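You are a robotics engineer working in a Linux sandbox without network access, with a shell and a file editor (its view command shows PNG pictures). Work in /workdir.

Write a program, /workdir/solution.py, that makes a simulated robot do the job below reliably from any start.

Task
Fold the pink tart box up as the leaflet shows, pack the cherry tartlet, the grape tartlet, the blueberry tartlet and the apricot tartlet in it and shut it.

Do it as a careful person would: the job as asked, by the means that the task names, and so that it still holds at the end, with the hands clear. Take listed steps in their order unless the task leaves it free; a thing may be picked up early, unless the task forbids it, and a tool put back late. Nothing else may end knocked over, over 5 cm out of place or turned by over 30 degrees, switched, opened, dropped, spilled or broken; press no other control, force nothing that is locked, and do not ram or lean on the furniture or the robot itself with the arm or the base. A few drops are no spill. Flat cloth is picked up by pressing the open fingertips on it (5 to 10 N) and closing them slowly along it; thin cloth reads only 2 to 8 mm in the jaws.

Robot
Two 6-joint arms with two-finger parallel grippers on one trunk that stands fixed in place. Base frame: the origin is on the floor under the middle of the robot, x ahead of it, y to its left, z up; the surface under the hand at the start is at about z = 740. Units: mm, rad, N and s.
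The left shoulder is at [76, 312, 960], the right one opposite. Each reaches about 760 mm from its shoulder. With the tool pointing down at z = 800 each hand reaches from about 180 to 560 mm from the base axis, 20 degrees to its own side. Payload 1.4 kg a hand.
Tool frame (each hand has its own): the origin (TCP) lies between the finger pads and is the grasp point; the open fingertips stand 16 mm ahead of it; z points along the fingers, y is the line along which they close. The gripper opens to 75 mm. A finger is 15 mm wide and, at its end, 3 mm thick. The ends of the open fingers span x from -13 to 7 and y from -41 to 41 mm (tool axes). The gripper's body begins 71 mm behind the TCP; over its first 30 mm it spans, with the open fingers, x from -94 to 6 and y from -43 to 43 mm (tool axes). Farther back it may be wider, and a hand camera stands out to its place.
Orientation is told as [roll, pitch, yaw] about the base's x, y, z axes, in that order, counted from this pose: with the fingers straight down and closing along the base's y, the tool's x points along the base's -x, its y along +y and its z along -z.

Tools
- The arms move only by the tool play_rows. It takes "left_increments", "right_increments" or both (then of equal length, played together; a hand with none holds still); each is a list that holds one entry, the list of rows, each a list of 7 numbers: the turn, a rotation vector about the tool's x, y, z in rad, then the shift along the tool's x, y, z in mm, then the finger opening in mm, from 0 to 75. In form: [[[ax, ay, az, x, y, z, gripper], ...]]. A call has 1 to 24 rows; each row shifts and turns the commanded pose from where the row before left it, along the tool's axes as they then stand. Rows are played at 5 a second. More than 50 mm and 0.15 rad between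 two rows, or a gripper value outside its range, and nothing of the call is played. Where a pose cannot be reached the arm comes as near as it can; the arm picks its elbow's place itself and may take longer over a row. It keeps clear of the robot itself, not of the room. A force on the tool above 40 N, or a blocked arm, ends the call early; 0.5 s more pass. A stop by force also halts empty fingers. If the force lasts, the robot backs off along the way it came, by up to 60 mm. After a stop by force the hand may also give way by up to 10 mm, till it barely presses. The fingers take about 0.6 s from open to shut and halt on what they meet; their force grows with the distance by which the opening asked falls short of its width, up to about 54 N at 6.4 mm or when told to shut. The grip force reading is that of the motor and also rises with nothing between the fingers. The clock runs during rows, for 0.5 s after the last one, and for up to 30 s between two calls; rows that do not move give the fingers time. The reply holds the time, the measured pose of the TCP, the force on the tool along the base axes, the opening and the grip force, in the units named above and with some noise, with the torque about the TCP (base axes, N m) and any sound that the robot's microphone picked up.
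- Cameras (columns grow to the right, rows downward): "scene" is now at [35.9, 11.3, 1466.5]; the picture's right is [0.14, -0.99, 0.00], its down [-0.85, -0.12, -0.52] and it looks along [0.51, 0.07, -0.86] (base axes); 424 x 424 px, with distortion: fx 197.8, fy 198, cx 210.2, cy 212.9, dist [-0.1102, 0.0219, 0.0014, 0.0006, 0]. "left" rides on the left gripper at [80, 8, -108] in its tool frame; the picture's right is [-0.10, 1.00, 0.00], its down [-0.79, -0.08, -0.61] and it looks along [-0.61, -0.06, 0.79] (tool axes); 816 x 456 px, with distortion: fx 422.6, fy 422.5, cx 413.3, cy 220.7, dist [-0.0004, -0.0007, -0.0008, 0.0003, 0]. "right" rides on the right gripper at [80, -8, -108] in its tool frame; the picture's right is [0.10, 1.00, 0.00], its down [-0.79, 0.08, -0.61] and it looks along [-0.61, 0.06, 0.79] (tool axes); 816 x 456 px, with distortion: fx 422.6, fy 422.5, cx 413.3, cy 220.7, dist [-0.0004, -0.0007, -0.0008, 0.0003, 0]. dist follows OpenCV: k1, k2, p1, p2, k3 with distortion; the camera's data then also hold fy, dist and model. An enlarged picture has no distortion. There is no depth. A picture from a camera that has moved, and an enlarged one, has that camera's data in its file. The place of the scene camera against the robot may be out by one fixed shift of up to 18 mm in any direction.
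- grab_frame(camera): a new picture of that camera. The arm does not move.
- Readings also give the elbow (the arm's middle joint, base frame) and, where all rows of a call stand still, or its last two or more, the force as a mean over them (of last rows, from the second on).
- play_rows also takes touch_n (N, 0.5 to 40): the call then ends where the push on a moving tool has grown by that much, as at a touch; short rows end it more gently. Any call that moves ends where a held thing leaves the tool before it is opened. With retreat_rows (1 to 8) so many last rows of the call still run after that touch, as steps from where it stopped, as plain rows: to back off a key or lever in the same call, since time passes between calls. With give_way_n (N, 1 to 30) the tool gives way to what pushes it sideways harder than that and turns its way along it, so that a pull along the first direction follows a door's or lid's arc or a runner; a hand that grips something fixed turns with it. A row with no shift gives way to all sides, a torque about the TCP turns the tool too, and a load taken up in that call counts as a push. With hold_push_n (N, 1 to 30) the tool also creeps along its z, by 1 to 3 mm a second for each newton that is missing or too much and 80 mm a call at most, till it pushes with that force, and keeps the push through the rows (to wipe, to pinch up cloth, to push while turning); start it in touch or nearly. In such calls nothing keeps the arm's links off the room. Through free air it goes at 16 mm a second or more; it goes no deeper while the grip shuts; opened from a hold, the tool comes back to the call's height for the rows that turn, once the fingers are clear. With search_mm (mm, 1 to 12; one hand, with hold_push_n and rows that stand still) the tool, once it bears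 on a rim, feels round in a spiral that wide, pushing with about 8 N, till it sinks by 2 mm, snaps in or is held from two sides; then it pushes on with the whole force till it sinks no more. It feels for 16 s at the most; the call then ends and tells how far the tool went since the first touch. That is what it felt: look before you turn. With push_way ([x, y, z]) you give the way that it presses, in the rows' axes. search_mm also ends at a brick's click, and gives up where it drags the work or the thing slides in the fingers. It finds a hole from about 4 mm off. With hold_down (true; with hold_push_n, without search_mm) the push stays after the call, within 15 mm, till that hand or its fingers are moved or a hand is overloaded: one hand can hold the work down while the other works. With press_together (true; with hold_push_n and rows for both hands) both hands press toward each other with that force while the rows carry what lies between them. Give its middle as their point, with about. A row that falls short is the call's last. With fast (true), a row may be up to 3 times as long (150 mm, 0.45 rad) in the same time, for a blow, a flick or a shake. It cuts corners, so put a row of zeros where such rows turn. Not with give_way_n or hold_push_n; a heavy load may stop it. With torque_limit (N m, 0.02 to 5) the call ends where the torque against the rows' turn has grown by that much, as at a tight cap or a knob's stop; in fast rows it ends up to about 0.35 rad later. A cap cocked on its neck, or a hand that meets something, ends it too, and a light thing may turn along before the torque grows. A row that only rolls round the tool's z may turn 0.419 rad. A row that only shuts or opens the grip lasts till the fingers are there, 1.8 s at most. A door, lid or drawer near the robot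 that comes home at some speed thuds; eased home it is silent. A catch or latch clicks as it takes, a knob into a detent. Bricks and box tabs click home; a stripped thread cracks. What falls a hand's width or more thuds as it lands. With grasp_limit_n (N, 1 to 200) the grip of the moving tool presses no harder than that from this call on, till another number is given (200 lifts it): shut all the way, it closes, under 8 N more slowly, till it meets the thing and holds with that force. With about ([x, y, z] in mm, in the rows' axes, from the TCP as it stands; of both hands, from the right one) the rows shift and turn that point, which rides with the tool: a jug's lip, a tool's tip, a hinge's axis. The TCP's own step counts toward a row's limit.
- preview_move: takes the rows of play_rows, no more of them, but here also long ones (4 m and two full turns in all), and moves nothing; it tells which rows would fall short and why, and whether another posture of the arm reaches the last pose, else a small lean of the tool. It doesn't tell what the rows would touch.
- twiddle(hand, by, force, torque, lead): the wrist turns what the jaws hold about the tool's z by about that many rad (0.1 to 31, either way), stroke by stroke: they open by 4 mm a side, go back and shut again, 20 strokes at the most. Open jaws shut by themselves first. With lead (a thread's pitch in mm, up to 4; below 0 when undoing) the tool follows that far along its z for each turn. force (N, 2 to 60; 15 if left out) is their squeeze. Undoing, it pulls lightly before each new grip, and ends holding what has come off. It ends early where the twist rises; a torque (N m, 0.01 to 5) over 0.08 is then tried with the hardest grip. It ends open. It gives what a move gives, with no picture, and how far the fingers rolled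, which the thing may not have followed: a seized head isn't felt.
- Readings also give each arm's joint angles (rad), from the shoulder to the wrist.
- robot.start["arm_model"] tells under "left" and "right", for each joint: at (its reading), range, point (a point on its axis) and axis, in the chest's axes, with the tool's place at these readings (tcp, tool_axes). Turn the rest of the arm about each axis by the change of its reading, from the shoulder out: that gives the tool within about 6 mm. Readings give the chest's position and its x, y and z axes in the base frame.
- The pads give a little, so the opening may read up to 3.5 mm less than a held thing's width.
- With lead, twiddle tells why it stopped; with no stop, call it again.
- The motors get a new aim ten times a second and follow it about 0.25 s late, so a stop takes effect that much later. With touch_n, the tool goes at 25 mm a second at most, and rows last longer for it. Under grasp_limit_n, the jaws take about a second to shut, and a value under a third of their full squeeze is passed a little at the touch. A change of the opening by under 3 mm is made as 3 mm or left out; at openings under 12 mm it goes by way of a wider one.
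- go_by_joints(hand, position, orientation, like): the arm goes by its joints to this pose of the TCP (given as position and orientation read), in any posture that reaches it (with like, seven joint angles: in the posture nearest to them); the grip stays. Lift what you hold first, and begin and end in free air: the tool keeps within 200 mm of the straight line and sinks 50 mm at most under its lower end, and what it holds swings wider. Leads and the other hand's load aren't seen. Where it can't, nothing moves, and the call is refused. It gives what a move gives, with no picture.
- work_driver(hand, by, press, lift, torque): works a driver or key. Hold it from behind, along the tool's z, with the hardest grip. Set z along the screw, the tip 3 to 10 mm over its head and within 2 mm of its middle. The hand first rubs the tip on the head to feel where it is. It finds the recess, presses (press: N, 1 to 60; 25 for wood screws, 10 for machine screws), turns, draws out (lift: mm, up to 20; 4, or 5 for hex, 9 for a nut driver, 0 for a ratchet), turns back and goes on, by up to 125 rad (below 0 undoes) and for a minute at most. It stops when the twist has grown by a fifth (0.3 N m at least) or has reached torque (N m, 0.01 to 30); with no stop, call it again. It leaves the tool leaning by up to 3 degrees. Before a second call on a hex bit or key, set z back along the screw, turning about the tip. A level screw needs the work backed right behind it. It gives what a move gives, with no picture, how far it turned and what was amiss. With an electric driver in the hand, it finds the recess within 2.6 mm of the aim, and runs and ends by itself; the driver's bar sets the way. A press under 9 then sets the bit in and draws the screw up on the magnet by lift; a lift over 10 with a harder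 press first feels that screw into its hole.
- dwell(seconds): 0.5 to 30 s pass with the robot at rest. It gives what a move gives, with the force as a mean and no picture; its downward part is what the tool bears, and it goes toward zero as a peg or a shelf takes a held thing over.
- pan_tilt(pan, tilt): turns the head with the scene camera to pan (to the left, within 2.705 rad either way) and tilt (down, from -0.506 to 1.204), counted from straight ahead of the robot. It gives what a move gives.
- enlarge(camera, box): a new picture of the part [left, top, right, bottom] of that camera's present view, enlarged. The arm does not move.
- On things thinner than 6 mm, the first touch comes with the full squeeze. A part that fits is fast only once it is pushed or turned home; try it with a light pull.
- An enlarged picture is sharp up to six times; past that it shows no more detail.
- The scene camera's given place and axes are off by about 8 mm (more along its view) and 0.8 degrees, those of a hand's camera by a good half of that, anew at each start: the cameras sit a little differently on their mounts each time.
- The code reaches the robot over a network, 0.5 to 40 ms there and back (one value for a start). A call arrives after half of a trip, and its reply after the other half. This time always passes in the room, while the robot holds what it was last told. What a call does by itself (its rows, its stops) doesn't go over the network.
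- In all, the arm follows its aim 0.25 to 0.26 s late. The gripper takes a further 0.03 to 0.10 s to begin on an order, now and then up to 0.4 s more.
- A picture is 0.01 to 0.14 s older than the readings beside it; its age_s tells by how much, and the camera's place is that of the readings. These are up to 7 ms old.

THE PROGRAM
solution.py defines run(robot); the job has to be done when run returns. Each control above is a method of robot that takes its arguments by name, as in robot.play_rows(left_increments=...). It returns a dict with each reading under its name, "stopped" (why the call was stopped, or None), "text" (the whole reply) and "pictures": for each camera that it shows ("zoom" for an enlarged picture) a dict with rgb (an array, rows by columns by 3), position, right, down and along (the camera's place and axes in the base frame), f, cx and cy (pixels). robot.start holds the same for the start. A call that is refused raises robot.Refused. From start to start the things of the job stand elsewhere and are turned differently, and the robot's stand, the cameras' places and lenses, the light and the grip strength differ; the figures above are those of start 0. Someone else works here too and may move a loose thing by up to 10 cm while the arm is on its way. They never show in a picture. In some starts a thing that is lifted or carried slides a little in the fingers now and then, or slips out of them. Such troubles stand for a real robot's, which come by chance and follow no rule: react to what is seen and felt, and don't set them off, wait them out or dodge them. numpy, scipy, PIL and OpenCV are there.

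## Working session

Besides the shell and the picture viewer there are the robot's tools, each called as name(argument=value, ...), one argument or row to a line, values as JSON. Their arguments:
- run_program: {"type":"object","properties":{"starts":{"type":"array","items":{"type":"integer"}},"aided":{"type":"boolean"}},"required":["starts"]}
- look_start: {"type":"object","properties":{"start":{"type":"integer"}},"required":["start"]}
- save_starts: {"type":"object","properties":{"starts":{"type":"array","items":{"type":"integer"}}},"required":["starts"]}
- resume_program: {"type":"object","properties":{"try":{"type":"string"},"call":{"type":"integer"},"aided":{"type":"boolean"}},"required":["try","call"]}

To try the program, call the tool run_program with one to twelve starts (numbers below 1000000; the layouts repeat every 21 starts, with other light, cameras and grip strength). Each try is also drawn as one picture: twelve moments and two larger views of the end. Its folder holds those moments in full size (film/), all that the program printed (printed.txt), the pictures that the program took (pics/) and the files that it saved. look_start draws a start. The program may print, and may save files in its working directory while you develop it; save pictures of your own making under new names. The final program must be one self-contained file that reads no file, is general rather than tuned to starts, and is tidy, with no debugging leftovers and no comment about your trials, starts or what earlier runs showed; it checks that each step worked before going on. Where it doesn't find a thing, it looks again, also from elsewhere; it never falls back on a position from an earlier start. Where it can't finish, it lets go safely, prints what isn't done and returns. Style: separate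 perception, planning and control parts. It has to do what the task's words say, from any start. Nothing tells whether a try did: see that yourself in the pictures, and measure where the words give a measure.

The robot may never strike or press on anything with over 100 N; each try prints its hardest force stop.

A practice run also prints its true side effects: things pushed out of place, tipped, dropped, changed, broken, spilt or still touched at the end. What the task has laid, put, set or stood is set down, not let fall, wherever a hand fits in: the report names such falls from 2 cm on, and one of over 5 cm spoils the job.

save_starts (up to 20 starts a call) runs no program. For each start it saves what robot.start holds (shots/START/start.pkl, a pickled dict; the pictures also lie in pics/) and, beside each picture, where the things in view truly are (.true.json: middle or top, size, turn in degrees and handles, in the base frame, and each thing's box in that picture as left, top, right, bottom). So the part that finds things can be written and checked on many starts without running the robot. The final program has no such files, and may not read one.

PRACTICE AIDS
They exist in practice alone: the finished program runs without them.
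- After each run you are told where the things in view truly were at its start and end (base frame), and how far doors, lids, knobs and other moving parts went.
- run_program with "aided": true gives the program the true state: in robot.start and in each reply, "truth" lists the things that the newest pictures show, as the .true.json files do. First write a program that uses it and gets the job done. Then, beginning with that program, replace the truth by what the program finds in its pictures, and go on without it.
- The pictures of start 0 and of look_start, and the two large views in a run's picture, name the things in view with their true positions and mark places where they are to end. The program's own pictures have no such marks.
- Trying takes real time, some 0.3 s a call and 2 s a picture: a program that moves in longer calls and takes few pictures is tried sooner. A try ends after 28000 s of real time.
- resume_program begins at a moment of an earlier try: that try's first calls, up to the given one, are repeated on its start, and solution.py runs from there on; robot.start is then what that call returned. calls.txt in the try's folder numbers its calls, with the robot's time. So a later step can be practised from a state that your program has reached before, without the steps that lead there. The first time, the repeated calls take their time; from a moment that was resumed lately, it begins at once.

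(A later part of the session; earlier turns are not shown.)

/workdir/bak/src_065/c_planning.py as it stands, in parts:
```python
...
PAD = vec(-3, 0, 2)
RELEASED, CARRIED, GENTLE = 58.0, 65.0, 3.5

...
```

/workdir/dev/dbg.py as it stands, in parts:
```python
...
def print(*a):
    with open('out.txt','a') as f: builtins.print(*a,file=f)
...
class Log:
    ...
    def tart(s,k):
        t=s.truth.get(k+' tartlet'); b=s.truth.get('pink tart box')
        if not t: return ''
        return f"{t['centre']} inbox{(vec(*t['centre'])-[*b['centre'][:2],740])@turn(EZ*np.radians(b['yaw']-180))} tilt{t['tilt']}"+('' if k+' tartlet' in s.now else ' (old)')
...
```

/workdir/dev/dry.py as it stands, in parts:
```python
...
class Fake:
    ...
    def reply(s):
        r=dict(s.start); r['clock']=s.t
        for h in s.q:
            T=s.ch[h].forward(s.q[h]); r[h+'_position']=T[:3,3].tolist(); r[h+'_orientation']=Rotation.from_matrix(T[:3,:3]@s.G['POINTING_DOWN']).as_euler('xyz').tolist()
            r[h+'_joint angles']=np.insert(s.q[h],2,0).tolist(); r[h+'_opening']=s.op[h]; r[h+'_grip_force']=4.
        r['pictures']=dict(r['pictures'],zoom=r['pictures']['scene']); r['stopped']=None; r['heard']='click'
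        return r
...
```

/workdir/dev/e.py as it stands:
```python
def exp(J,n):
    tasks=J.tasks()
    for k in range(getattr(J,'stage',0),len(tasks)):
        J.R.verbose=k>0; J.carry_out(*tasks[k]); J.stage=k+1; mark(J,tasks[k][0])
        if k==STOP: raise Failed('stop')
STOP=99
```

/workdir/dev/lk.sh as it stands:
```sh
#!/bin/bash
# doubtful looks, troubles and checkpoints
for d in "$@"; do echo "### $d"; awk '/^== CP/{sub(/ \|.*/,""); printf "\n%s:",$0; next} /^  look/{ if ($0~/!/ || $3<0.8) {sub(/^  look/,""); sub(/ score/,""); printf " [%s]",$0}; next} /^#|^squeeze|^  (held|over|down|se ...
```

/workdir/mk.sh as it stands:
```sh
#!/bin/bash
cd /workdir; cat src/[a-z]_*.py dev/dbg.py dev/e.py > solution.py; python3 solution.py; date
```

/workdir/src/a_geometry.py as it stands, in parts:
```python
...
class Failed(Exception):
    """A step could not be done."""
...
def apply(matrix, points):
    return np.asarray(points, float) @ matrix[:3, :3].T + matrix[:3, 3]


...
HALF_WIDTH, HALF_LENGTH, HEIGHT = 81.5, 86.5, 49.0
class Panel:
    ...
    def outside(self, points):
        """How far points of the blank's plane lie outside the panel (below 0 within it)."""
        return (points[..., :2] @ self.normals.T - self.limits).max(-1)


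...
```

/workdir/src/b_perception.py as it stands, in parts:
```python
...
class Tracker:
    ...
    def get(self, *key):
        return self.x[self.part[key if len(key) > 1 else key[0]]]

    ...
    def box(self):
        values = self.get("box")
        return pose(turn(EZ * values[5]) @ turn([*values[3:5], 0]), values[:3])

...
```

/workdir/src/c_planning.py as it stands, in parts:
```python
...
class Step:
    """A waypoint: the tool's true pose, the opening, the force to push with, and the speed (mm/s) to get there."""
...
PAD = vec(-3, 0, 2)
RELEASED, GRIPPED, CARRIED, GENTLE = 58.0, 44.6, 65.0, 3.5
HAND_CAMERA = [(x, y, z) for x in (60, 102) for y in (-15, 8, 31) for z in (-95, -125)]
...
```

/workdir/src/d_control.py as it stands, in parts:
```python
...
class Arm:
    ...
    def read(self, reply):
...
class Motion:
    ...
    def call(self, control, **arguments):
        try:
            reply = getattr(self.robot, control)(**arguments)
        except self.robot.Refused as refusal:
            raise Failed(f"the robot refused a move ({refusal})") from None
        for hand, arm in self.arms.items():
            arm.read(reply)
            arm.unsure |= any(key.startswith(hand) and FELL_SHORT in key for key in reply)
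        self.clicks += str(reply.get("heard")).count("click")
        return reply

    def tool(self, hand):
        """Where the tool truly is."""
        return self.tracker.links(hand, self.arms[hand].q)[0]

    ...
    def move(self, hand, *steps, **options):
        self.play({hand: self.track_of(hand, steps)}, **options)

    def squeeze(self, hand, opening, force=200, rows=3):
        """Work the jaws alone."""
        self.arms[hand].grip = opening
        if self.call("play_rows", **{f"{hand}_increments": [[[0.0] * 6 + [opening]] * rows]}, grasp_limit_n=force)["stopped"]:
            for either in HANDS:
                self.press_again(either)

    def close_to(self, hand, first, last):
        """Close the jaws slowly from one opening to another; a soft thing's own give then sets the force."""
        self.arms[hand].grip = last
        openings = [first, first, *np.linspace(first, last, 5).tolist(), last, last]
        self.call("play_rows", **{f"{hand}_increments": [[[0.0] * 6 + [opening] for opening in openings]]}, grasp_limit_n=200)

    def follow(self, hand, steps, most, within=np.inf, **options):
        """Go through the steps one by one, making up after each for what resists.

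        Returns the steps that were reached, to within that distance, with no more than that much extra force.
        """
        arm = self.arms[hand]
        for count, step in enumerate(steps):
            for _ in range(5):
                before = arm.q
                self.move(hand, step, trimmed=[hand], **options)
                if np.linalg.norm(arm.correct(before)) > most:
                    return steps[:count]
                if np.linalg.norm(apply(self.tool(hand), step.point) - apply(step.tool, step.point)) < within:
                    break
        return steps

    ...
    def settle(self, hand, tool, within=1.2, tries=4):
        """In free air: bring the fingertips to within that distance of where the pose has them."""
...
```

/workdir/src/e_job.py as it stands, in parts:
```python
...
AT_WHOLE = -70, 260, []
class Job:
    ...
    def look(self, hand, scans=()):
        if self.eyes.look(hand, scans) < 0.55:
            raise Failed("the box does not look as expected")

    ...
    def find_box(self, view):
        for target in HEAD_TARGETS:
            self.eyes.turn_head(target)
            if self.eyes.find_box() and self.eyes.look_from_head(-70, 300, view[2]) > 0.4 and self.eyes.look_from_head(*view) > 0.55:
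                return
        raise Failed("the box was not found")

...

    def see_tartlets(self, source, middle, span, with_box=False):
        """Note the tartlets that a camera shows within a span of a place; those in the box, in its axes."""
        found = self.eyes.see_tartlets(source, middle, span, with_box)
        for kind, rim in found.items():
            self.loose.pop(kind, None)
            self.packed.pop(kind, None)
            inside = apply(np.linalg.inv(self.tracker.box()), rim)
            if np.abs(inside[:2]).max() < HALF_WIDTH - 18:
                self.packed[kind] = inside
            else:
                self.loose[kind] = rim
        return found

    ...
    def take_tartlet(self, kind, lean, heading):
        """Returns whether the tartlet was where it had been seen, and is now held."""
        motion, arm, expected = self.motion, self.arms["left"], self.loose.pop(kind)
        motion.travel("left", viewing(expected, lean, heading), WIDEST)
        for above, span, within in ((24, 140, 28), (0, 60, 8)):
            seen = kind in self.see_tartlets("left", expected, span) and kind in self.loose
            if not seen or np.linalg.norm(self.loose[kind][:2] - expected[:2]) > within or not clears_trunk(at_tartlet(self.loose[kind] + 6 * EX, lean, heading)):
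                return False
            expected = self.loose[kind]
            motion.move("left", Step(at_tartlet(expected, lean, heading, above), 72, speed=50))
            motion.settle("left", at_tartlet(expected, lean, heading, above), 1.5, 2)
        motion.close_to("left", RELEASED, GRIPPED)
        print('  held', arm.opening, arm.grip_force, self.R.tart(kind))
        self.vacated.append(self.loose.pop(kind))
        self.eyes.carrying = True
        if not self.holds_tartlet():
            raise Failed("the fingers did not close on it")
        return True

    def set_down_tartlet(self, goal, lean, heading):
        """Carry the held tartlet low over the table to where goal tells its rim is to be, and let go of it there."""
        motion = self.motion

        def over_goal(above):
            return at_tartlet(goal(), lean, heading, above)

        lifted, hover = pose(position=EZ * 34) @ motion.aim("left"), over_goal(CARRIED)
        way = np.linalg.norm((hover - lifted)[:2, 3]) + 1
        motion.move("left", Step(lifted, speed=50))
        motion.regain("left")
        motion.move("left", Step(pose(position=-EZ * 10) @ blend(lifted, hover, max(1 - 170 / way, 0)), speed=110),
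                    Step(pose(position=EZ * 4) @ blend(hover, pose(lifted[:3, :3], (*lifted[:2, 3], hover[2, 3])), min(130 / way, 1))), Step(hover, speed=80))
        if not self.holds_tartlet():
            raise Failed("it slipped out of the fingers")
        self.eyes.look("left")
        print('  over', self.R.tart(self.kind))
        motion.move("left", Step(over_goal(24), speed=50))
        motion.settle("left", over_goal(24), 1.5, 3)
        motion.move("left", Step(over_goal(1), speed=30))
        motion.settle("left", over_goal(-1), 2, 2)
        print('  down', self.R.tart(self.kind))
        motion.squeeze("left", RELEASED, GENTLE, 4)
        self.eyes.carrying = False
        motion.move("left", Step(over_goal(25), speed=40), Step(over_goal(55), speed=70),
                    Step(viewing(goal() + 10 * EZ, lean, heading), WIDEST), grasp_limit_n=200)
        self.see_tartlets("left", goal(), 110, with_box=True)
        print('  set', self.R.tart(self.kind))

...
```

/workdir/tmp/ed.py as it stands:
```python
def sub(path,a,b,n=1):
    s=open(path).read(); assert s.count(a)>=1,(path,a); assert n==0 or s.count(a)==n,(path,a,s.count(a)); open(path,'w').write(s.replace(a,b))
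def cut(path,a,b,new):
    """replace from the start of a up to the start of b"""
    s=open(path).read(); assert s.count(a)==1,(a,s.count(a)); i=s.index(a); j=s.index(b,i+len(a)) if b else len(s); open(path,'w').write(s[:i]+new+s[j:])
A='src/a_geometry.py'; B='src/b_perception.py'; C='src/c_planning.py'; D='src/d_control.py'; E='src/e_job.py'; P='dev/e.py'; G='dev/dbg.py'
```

```bash
cd /workdir; cat > tmp/e1.py <<'E'
exec(open('tmp/ed.py').read())
cut(D,'    def close_to(self','    def follow(self, hand, steps, most','')
sub(D,'''        for hand, arm in self.arms.items():
            arm.read(reply)
            arm.unsure |=''','''        for hand, arm in self.arms.items():
            arm.read(reply)
            if reply.get("stopped"):
                arm.command = arm.motors.copy()
                arm.read(reply)
            arm.unsure |=''')
sub(C,'RELEASED, GRIPPED, CARRIED, GENTLE = 58.0, 44.6, 65.0, 3.5','RELEASED, CARRIED, GENTLE = 58.0, 65.0, 3.5')
sub(E,'''        motion.close_to("left", RELEASED, GRIPPED)
        print('  held', arm.opening, arm.grip_force, self.R.tart(kind))
''','''        for opening in (59, 52.4, 45.8, 42.6, 39.4):
            motion.squeeze("left", opening)
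            if opening < 46 and arm.grip_force > 2.6:
                break
        print('  held', opening, arm.opening, arm.grip_force, self.R.tart(kind))
''')
sub(E,'''        """Returns whether the tartlet was where it had been seen, and is now held."""''','''        """Returns whether the tartlet was where it had been seen, and is now held.

        The jaws go to set openings, so that the pastry's own give bounds their force.
        """''')
sub(E,'''        self.eyes.look("left")
        print('  over', self.R.tart(self.kind))
        motion.move("left", Step(over_goal(24), speed=50))
        motion.settle("left", over_goal(24), 1.5, 3)
        motion.move("left", Step(over_goal(1), speed=30))
        motion.settle("left", over_goal(-1), 2, 2)
''','''        if self.eyes.look("left") < 0.55 and self.place_in_box(goal()) is not None:
            self.find_box(AT_WHOLE)
            raise Failed("the box has moved")
        print('  over', self.R.tart(self.kind))
        for above, final, speed, within, tries in ((24, 24, 50, 1.5, 3), (1, -1, 30, 2, 2)):
            motion.move("left", Step(over_goal(above), speed=speed))
            motion.settle("left", over_goal(final), within, tries)
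            if motion.tool("left")[2, 3] > over_goal(final + 8)[2, 3]:
                raise Failed("something is in the way")
''')
sub(E,'''            inside = apply(np.linalg.inv(self.tracker.box()), rim)
            if np.abs(inside[:2]).max() < HALF_WIDTH - 18:
                self.packed[kind] = inside
            else:
                self.loose[kind] = rim
''','''            if self.place_in_box(rim) is None:
                self.loose[kind] = rim
            else:
                self.packed[kind] = self.place_in_box(rim)
''')
sub(E,'''    def see_tartlets(self, source''','''    def place_in_box(self, rim):
        """Where a tartlet is in box axes; None if it is outside."""
        inside = apply(np.linalg.inv(self.tracker.box()), rim)
        return inside if np.abs(inside[:2]).max() < HALF_WIDTH - 18 else None

    def see_tartlets(self, source''')
E
python3 tmp/e1.py; ./mk.sh && python3 dev/dry.py 5 | tail -3 | cut -c1-100; awk '/== CP.*pack the/{f=1} f' runs/081_start43/out.txt | grep -v "lower_lid" | cut -c1-170 | head -40; grep -h held runs/081*/out.txt | cut -c1-16 | tr '\n' ';'
```

```text
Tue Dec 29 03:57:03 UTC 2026
5 ok 677 s; lowest over y>0/35: carry_out/raise_sides/hold/travel 32/54 carry_out/raise_sides/hold 2
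 margins carry_out/pack_all/move_box 0.13 carry_out/pack_all/move_box/leave_side 0.13 
 trunk carry_out/pack_all/move_box/grip_side/travel 122 carry_out/pack_all/move_box/travel 162 carry
== CP 694 t=1180 pack the tartlets | (383,-119,1)y0 NS=89 FS=90 NBE=84 FBE=88 back=30 lid=-1 flap=66 NW=90 FW=90 
  look#696 l 0.99 155 err(-2,-7,-0) 
#697 clamp_box l[-70 42 40][-96 43 39] e[-2 3 5] F[-2 2 1] g26/0 | 
#703 clamp_box l[-82 39 35] e[-0 -1 1] F[2 -2 6] g2/26 | 
#719 unclamp_box l[-81 38 36] e[1 -0 1] F[2 -2 0] g2/26 | 
#721 unclamp_box l[-1 165 124][-0 177 107] e[-1 1 5] F[-4 -0 0] g20/0 | (381,-117,1)y0 back=90 
  look#729 l 0.80 70c err(1,-8,-1) NBE=85/90
#730 tuck_flap r[2 5 94] e[2 2 -0] F[0 -1 -1] g0/39 | (381,-115,1)y0 
#731 tuck_flap r[0 1 96] e[0 -2 2] F[3 2 -1] g0/38 | lid=64 
#732 tuck_flap r[0 3 91] e[0 -0 -3] F[-4 -2 2] g0/38 | lid=67 
#733 tuck_flap r[-1 2 98] e[-1 -1 3] F[1 -2 -4] g0/39 | lid=63 
#734 tuck_flap r[-3 2 89] e[-3 -1 -5] F[-0 0 4] g0/38 | lid=68 
#735 tuck_flap l[26 134 67][-34 135 67] e[-4 0 3] F[5 -2 -1] g60/0 | 
  look#736 l 0.73 86c err(-2,-7,-1) NBE=85/90
#737 follow_both l[29 102 74][-31 103 72] e[-1 -2 8] F[-4 4 0] g60/0 r[-1 2 95] e[-1 -2 0] F[4 -1 0] g0/38 | lid=65 
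#738 follow_both l[30 104 66][-31 104 65] e[-0 -0 0] F[-4 2 -0] g60/0 r[1 3 92] e[1 -0 -2] F[-4 -2 2] g0/39 | lid=67 
#739 follow_both l[-28 102 66][32 102 66] e[2 1 1] F[-4 3 0] g60/0 r[-3 2 95] e[-3 -1 1] F[4 -1 -0] g0/38 | lid=66 
#740 follow_both l[30 103 64][-30 103 64] e[-0 2 -1] F[2 0 1] g60/1 r[-2 3 92] e[-2 -0 -2] F[-5 -3 2] g0/39 | lid=67 
#741 follow_both l[30 92 60][-30 92 60] e[-0 -3 0] F[-2 4 2] g60/0 r[-2 1 94] e[-2 -2 -0] F[3 1 1] g0/38 | flap=82 
#742 follow_both l[-30 91 54][30 91 54] e[-0 1 -2] F[-2 3 0] g60/0 r[-1 3 92] e[-1 -1 -2] F[-5 -2 3] g0/39 | flap=87 
#743 follow_both l[31 81 58][-30 81 57] e[0 -2 1] F[-2 4 2] g60/0 r[2 4 98] e[2 1 4] F[2 -1 -1] g0/39 | lid=68 flap=96 
#744 follow_both l[30 82 55][-31 83 55] e[-0 -1 -1] F[-2 2 0] g60/0 r[3 4 95] e[3 1 0] F[-1 -1 5] g0/38 | lid=72 flap=90 
#745 follow_both l[-30 84 55][30 84 55] e[0 7 -1] F[-4 7 0] g60/1 r[3 4 95] e[3 1 0] F[-3 -4 3] g0/39 | 
#746 follow_both l[28 75 55][-33 75 56] e[-3 -2 -0] F[-2 5 0] g60/0 r[2 2 97] e[2 -1 2] F[3 -0 1] g0/39 | (380,-115,1)y0 lid=71 flap=101 
  look#747 l 0.73 61c err(-1,-8,0) lid=67/71 NBE=85/90
#748 guide_flap l[29 76 54][-31 76 54] e[-1 -2 -2] F[5 -2 -3] g60/0 r[-1 5 77] e[-1 -1 -10] F[1 -1 6] g0/39 | (378,-118,1)y1 lid=81 flap=106 
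#749 guide_flap l[32 71 57][-28 72 57] e[2 -8 1] F[3 -2 -2] g60/0 r[-14 1 56] e[-14 -7 -24] F[0 -1 3] g0/39 | (375,-126,1)y1 lid=92 flap=88 
slope 0.025760228805063345 True
#750 tuck_flap r[-15 4 49] e[-15 -10 -7] F[-2 -4 12] g0/39 | 
#751 tuck_flap l[28 141 68][-32 141 68] e[-2 2 2] F[4 -2 -1] g60/0 | 
  look#752 l 0.91 81 err(-1,-6,-0) flap=104/88! NBE=85/90 score
#753 press_lid r[-8 4 53] e[-8 -9 -13] F[4 1 -3] g0/38 | back=88 lid=94 flap=85 
#754 press_lid r[-4 8 64] e[-4 -4 -1] F[4 0 -2] g0/39 | 
#755 press_lid r[-2 14 64] e[-2 1 -2] F[-1 -1 2] g0/38 | 
#757 press_lid r[12 -77 162] e[12 -1 4] F[0 1 -2] g0/39 | 
  look#761 h 0.82 233c err(-1,-7,-1) back=89/88 lid=92/94 NBE=85/89 score
== CP 761 t=1268 shut the lid | (375,-126,1)y1 NS=90 FS=90 NFE=90 NBE=89 FBE=90 back=88 lid=94 NW=90 FW=90 
END 761 1267.8 (375,-126,1)y1 NS=90 FS=90 NFE=90 NBE=89 FBE=90 back=88 lid=94 NW=90 FW=90 
  held 44.3 5.4 ;  held 43.9 5.5 ;  held 44.3 5.3 ;  held 44.3 6.0 ;  held 43.5 5.6 ;  held 43.3 5.7 ;  held 43.5 5.0 ;  held 44.1 4.8 ;  held 42.9 6.5 ;  held 46.1 2.6 ;  held 42.6 5.8 ;  held 44.4 4.7 ;  held 44.5 4.5 ;  held 44.3 3.6 ;  held 44.2 4.0 ;  held 45.0 0.0 ;  held 44.2 4.3 ;  held 43.9 4.9 ;  held 43.7 5.3 ;  held 44.1 1.3 ;  held 43.1 6.9 ;  held 43.9 4.2 ;  held 43.9 4.3 ;  held 44.2 3.3 ;  held 43.9 3.7 ;  held 44.9 2.7 ;  held 44.5 0.8 ;  held 44.2 0.5 ;
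```

```bash
cd /workdir; W=400 dev/lk.sh runs/081_start{30,32,35,43,47,48} | awk '/raise the back wall/{skip=1} /^###/{skip=0} !skip' | cut -c1-400
```

```text
### runs/081_start30

== CP 41 t=63 lay the blank ready: [#152 r 1.00 52 err(2,-2,0) NFE=-0/-43! NBE=0/-40!]
== CP 178 t=303 raise the side walls: [#210 l 0.91 138 err(-2,-4,0) NBE=-38/-4!]
== CP 230 t=383 turn in the front ears:
== CP 269 t=440 raise the front wall: [#308 h 0.97 264 err(1,-3,0) front=89/90 rim=90/81! inner=90/98! FBE=-3/-4 NBE=-19/-18] [#310 r 1.00 49c err(-0,2,0) rim=90/81! inner=90/98!]
== CP 316 t=511 lock the front wall:
== CP 356 t=568 turn in the back ears:
== CP 448 t=748 fold the lid's flap and wings:
### runs/081_start32

== CP 33 t=51 lay the blank ready:
   Folding the far side: a move was cut short (stopped in row 11 (right hand): the force on the tool passed its limit at 40 N (the readings are from after the stop); the commanded pose is now the measured one). [#149 r 1.00 58 err(-6,-7,0) NFE=0/-43! NBE=0/-43!]
== CP 172 t=303 raise the side walls: [#202 l 0.85 120c err(-10,-8,-0) NBE=-43/-4!]
== CP 222 t=381 turn in the front ears:
== CP 256 t=435 raise the front wall: [#290 h 0.98 257 err(-8,-7,-0) front=89/90 rim=90/80! inner=90/99! FBE=-2/-3 NBE=-17/-16] [#292 r 1.00 52 err(-8,-7,-0) rim=90/80! inner=90/99!]
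== CP 300 t=502 lock the front wall:
== CP 340 t=559 turn in the back ears:
== CP 471 t=819 fold the lid's flap and wings:
### runs/081_start35

== CP 34 t=53 lay the blank ready: [#131 r 1.00 35 err(1,-1,1) NFE=-0/-43! NBE=0/-43!]
== CP 157 t=278 raise the side walls: [#187 l 0.83 129c err(-2,-4,0) NBE=-43/-4!]
== CP 207 t=359 turn in the front ears:
== CP 244 t=415 raise the front wall: [#282 h 0.99 266 err(0,-3,1) front=90/90 rim=90/80! inner=90/99! FBE=-3/-3 NBE=-17/-16] [#284 r 1.00 48 err(0,-3,1) rim=90/80! inner=90/99!]
== CP 294 t=491 lock the front wall:
== CP 334 t=549 turn in the back ears:
== CP 462 t=811 fold the lid's flap and wings:
### runs/081_start43

== CP 33 t=51 lay the blank ready: [#154 r 1.00 55 err(1,-4,-1) NFE=-0/-42! NBE=0/-42!]
== CP 177 t=311 raise the side walls: [#206 l 0.90 132 err(-3,-7,-1) NBE=-42/-6!]
== CP 226 t=388 turn in the front ears:
== CP 262 t=444 raise the front wall: [#300 h 0.99 270 err(-1,-7,-0) front=89/90 rim=90/80! inner=90/99! FBE=-5/-5 NBE=-19/-19] [#302 r 1.00 50 err(-2,-7,-0) rim=90/80! inner=90/99!]
== CP 309 t=516 lock the front wall: [#330 r 0.87 75c err(-1,-7,-0) NBE=89/82!]
== CP 349 t=573 turn in the back ears: [#381 r 0.77 49c err(-6,-8,-1) flap=61/52! NW=20/0!] [#394 r 0.89 57 err(-3,-8,-1) flap=56/49! NW=22/18] [#401 r 0.92 56 err(-4,-8,-0) flap=56/49! NW=35/32] [#408 r 0.94 60 err(-4,-9,-0) flap=55/49! NW=67/66]
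== CP 537 t=942 fold the lid's flap and wings:
### runs/081_start47

== CP 41 t=63 lay the blank ready: [#146 r 1.00 55 err(7,2,0) NFE=-0/-43! NBE=0/-43!]
== CP 201 t=344 raise the side walls: [#233 l 0.91 146 err(3,-2,-0) NBE=-43/-4!]
== CP 253 t=423 turn in the front ears:
== CP 286 t=476 raise the front wall: [#322 h 0.99 265 err(6,-0,1) front=90/90 rim=90/80! inner=90/99! FBE=-3/-3 NBE=-17/-17] [#324 r 1.00 50 err(5,-0,1) rim=90/80! inner=90/99!]
== CP 334 t=548 lock the front wall:
== CP 374 t=605 turn in the back ears:
   Folding the near wing: the right arm cannot reach [ 385. -424.  766.].
   Folding the near wing: the right arm cannot reach [ 386. -425.  766.].
   Folding the near wing: the right arm cannot reach [ 386. -426.  766.].
   Folding the near wing: the right arm cannot reach [ 384. -426.  766.].
   Folding the near wing: the right arm cannot reach [ 383. -427.  766.].
   Folding the near wing: the right arm cannot reach [ 383. -428.  766.].
   Folding the near wing: the right arm cannot reach [ 381. -428.  766.].
   Folding the near wing: the right arm cannot reach [ 380. -429.  766.].
   Folding the near wing: the right arm cannot reach [ 379. -429.  766.].
   Folding the near wing: the right arm cannot reach [ 379. -430.  765.].
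== CP 530 t=885 fold the lid's flap and wings:
### runs/081_start48

== CP 41 t=64 lay the blank ready: [#148 r 1.00 58 err(3,-2,-0) NFE=-0/-42! NBE=0/-40!]
== CP 202 t=344 raise the side walls: [#231 l 0.86 123c err(0,-1,0) NBE=-39/-5!]
== CP 251 t=422 turn in the front ears: [#260 l 0.98 156 err(2,-3,0) NBE=-16/-9!]
== CP 286 t=476 raise the front wall: [#327 h 0.97 263 err(2,-1,0) front=89/90 rim=90/81! inner=90/98! FBE=-4/-4 NBE=-17/-16] [#329 r 0.98 49 err(2,-1,0) rim=90/81! inner=90/98!]
== CP 335 t=548 lock the front wall:
== CP 375 t=605 turn in the back ears:
== CP 474 t=800 fold the lid's flap and wings:
```

```bash
cd /workdir; grep -B4 -A3 -E "held 4[0-9.]+ [01]\." runs/081_start{32,35,48}/out.txt | cut -d- -f2- | cut -c1-150; awk '/== CP.*turn in the back/{f=1} /== CP.*wings/{f=0} f' runs/081_start47/out.txt | grep -v "get_clear" | cut -c1-150 | sed -n '30,100p'
```

```text
  tarts#632 l a[ 482 -147  758]e[  7 -10  -1]
#633 take_tartlet l[62 -34 34][126 5 35] e[5 1 6] F[-4 5 1] g74/0 | 
  tarts#636 l a[ 483 -150  761]e[  8 -13   2]
#637 take_tartlet l[61 -40 14][125 -2 14] e[3 -3 7] F[-5 5 2] g74/0 | 
137.0, 750.0] inbox[ 26.77 149.73  10.  ] tilt180
Moving the apricot tartlet: the fingers did not close on it.
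#641 get_clear l[74 -32 98][129 2 99] e[11 1 11] F[0 -1 -2] g65/0 | 
  tarts#645 h
-
  tarts#654 l a[ 484 -154  752]e[  9 -17  -7]
#655 take_tartlet l[64 -40 26][125 -2 27] e[3 0 5] F[-8 9 1] g72/0 | 
  tarts#657 l a[ 483 -155  756]e[  8 -18  -3]
#658 take_tartlet l[62 -40 6][123 -2 7] e[2 1 4] F[0 3 5] g72/0 | 
137.0, 750.0] inbox[ 26.77 149.73  10.  ] tilt180
Moving the apricot tartlet: the fingers did not close on it.
#662 get_clear l[71 -42 86][125 -8 85] e[4 -1 -1] F[4 -3 -2] g64/0 | 
  tarts#666 h
  look#413 r 1.00 62 err(4,-2,-0) NW=28/27 score
#414 tilt_up r[-46 -231 4][-121 -230 3] e[-2 -1 1] F[-4 1 23] g75/0 | (411,-187,2)y3 
#415 tilt_up r[-50 -231 4][-113 -230 3] e[-3 -0 1] F[-3 0 24] g63/12 | (411,-188,2)y3 NW=29 
#416 tilt_up r[-55 -232 4][-88 -231 24] e[2 -2 -2] F[-2 2 22] g38/0 | NW=90 
#418 leave r[-57 -233 70][-132 -233 70] e[1 -3 -0] F[3 -2 0] g75/0 | NW=47 
  look#420 r 0.97 60 err(3,-1,0) NW=48/47 score
#421 fold_over r[-37 -230 4][-112 -230 3] e[-2 0 1] F[-4 -2 21] g75/0 | 
Folding the near wing: the right arm cannot reach [ 385. -424.  766.].
  look#425 r 0.98 62 err(5,-3,0) NW=48/47 score
#426 fold_over r[-37 -232 4][-112 -232 2] e[-1 -2 1] F[-4 0 18] g75/0 | 
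Folding the near wing: the right arm cannot reach [ 386. -425.  766.].
  look#430 r 0.98 63 err(4,-3,0) NW=48/47 score
#431 fold_over r[-36 -232 4][-110 -232 2] e[-0 -2 1] F[-2 -1 17] g75/0 | 
Folding the near wing: the right arm cannot reach [ 386. -426.  766.].
  look#435 r 1.00 63 err(4,-2,0) NW=48/47 score
#436 fold_over r[-36 -232 4][-111 -232 2] e[-0 -2 1] F[-4 0 17] g75/0 | 
Folding the near wing: the right arm cannot reach [ 384. -426.  766.].
  look#440 r 0.98 63 err(4,-3,-0) NW=48/47 score
#441 fold_over r[-35 -232 4][-110 -232 2] e[0 -2 1] F[-1 -1 17] g75/0 | 
Folding the near wing: the right arm cannot reach [ 383. -427.  766.].
  look#445 r 0.98 62 err(4,-3,-0) NW=48/47 score
#446 fold_over r[-35 -233 4][-110 -233 2] e[0 -3 1] F[-3 1 18] g75/0 | 
Folding the near wing: the right arm cannot reach [ 383. -428.  766.].
  look#450 r 0.98 62 err(5,-2,0) NW=48/47 score
#451 fold_over r[-36 -232 5][-111 -232 3] e[-1 -2 1] F[-3 1 18] g75/0 | 
Folding the near wing: the right arm cannot reach [ 381. -428.  766.].
  look#455 r 0.98 61 err(4,-3,0) NW=48/47 score
#456 fold_over r[-35 -232 4][-110 -232 2] e[0 -2 1] F[-1 -1 17] g75/0 | 
Folding the near wing: the right arm cannot reach [ 380. -429.  766.].
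  look#460 r 0.98 62 err(5,-3,0) NW=48/47 score
#461 fold_over r[-35 -233 4][-110 -233 2] e[-0 -3 1] F[-1 1 17] g75/0 | 
Folding the near wing: the right arm cannot reach [ 379. -429.  766.].
  look#465 r 0.98 61 err(4,-3,-0) NW=48/47 score
#466 fold_over r[-36 -233 4][-110 -233 2] e[-0 -3 1] F[-2 1 17] g75/0 | 
Folding the near wing: the right arm cannot reach [ 379. -430.  765.].
  look#470 r 1.00 63 err(5,-2,-0) NW=48/47 score
#471 fold_over r[-35 -233 4][-110 -233 2] e[1 -3 1] F[-3 0 18] g75/0 | 
#472 fold_over r[-40 -235 5][-57 -235 10] e[-4 -5 1] F[3 0 15] g18/0 | NW=164 
#474 fold_over r[-39 -236 5][-78 -236 28] e[-3 -6 1] F[2 -1 17] g46/0 | NW=102 
#475 leave r[-39 -236 73][-114 -235 73] e[-1 -6 2] F[3 -2 0] g75/0 | NW=95 
  look#477 r 0.99 93 err(5,-3,-0) NW=95/95 score
  look#479 r 1.00 67 err(5,-2,-0) 
#480 prise r[66 -235 4][124 -235 0] e[0 -5 0] F[-4 1 22] g58/0 | 
#481 prise r[70 -235 4][119 -235 1] e[2 -5 0] F[2 0 22] g50/15 | (408,-194,2)y2 
#482 prise r[80 -235 4][118 -235 1] e[1 -5 0] F[-3 1 22] g37/15 | FW=1 
#483 prise r[79 -236 6][112 -236 22] e[-2 -6 2] F[0 0 20] g37/17 | FW=30 
#484 leave r[90 -235 72][165 -235 75] e[7 -5 3] F[-7 2 1] g75/0 | FW=7 
  look#486 r 1.00 81 err(5,-2,-0) FW=9/7 score
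#487 tilt_up r[48 -239 4][123 -240 3] e[1 -10 1] F[4 0 20] g75/0 | 
#488 tilt_up r[53 -240 4][116 -240 3] e[2 -10 1] F[2 -0 17] g63/10 | (408,-194,2)y1 FW=9 
#489 tilt_up r[54 -241 5][96 -240 26] e[-6 -11 -1] F[-2 -0 18] g47/0 | FW=10 
#491 leave r[62 -234 74][137 -234 76] e[5 -4 5] F[-7 2 0] g75/0 | 
  look#493 r 1.00 84 err(5,-2,0) FW=12/10 score
#494 tilt_up r[48 -238 4][123 -239 3] e[0 -8 1] F[2 2 18] g75/0 | 
#495 tilt_up r[52 -239 4][116 -239 4] e[2 -9 2] F[4 -2 18] g64/11 | FW=12 
#496 tilt_up r[58 -239 5][102 -239 27] e[-0 -9 -0] F[1 0 17] g50/0 | (407,-194,2)y1 FW=15 
#498 leave r[68 -234 75][143 -234 77] e[7 -4 6] F[-7 2 0] g75/0 | (407,-193,2)y1 
  look#500 r 1.00 64 err(6,-3,-0) FW=16/15 score
#501 tilt_up r[48 -239 4][123 -239 3] e[2 -9 1] F[-1 1 18] g75/0 | 
#502 tilt_up r[49 -239 4][116 -239 3] e[1 -9 1] F[3 -1 17] g67/6 | FW=16 
#503 tilt_up r[55 -239 5][103 -239 29] e[2 -9 1] F[1 0 17] g53/5 | FW=53 
#505 leave r[64 -234 73][139 -234 76] e[6 -4 4] F[-6 2 1] g75/0 | (406,-193,2)y1 FW=25 
  look#507 r 1.00 63 err(6,-2,-1) FW=27/25 score
#508 tilt_up r[44 -240 4][119 -241 2] e[0 -10 1] F[-1 2 19] g75/0 | 
#509 tilt_up r[46 -240 5][113 -240 3] e[0 -10 1] F[4 0 17] g68/6 | FW=27 
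#510 tilt_up r[55 -239 5][98 -238 28] e[5 -9 1] F[2 1 16] g49/4 | (406,-193,2)y0 FW=65 
#512 leave r[60 -233 74][135 -233 75] e[1 -3 4] F[-5 3 1] g75/0 | (406,-192,2)y0 FW=33 
  look#514 r 1.00 64 err(6,-2,0) FW=34/33 score
#515 tilt_up r[43 -239 4][118 -240 3] e[1 -10 1] F[2 1 21] g75/0 | 
#516 tilt_up r[43 -239 5][110 -240 3] e[0 -10 1] F[4 0 18] g67/5 | 
#517 tilt_up r[46 -239 5][83 -239 24] e[-2 -9 0] F[1 -0 18] g41/2 | FW=95 
```

```bash
cd /workdir; wc -l src/*.py dev/*.py; ls runs | tail -20; cat mk.sh
```

```text
   226 src/a_geometry.py
   624 src/b_perception.py
   312 src/c_planning.py
   323 src/d_control.py
   808 src/e_job.py
    26 dev/an1.py
    39 dev/an2.py
    38 dev/blk.py
    14 dev/brief.py
    16 dev/coll.py
   116 dev/dbg.py
    54 dev/dry.py
     6 dev/e.py
     6 dev/e_main.py
    25 dev/ev.py
    60 dev/fing.py
    68 dev/flat.py
    45 dev/handtarts.py
    12 dev/headtarts.py
    44 dev/kin.py
    75 dev/lib0.py
    22 dev/looks.py
    61 dev/marg.py
    22 dev/mont.py
    23 dev/pin.py
    14 dev/reach.py
     9 dev/sheet.py
    28 dev/strain.py
     9 dev/tarts.py
    25 dev/util.py
  3150 total
079_start11
079_start12
079_start14
079_start19
079_start25
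079_start30
079_start4
079_start7
080_start25
080_start28
080_start30
080_start32
080_start33
080_start35
081_start30
081_start32
081_start35
081_start43
081_start47
081_start48
#!/bin/bash
cd /workdir; cat src/[a-z]_*.py dev/dbg.py dev/e.py > solution.py; python3 solution.py; date
```

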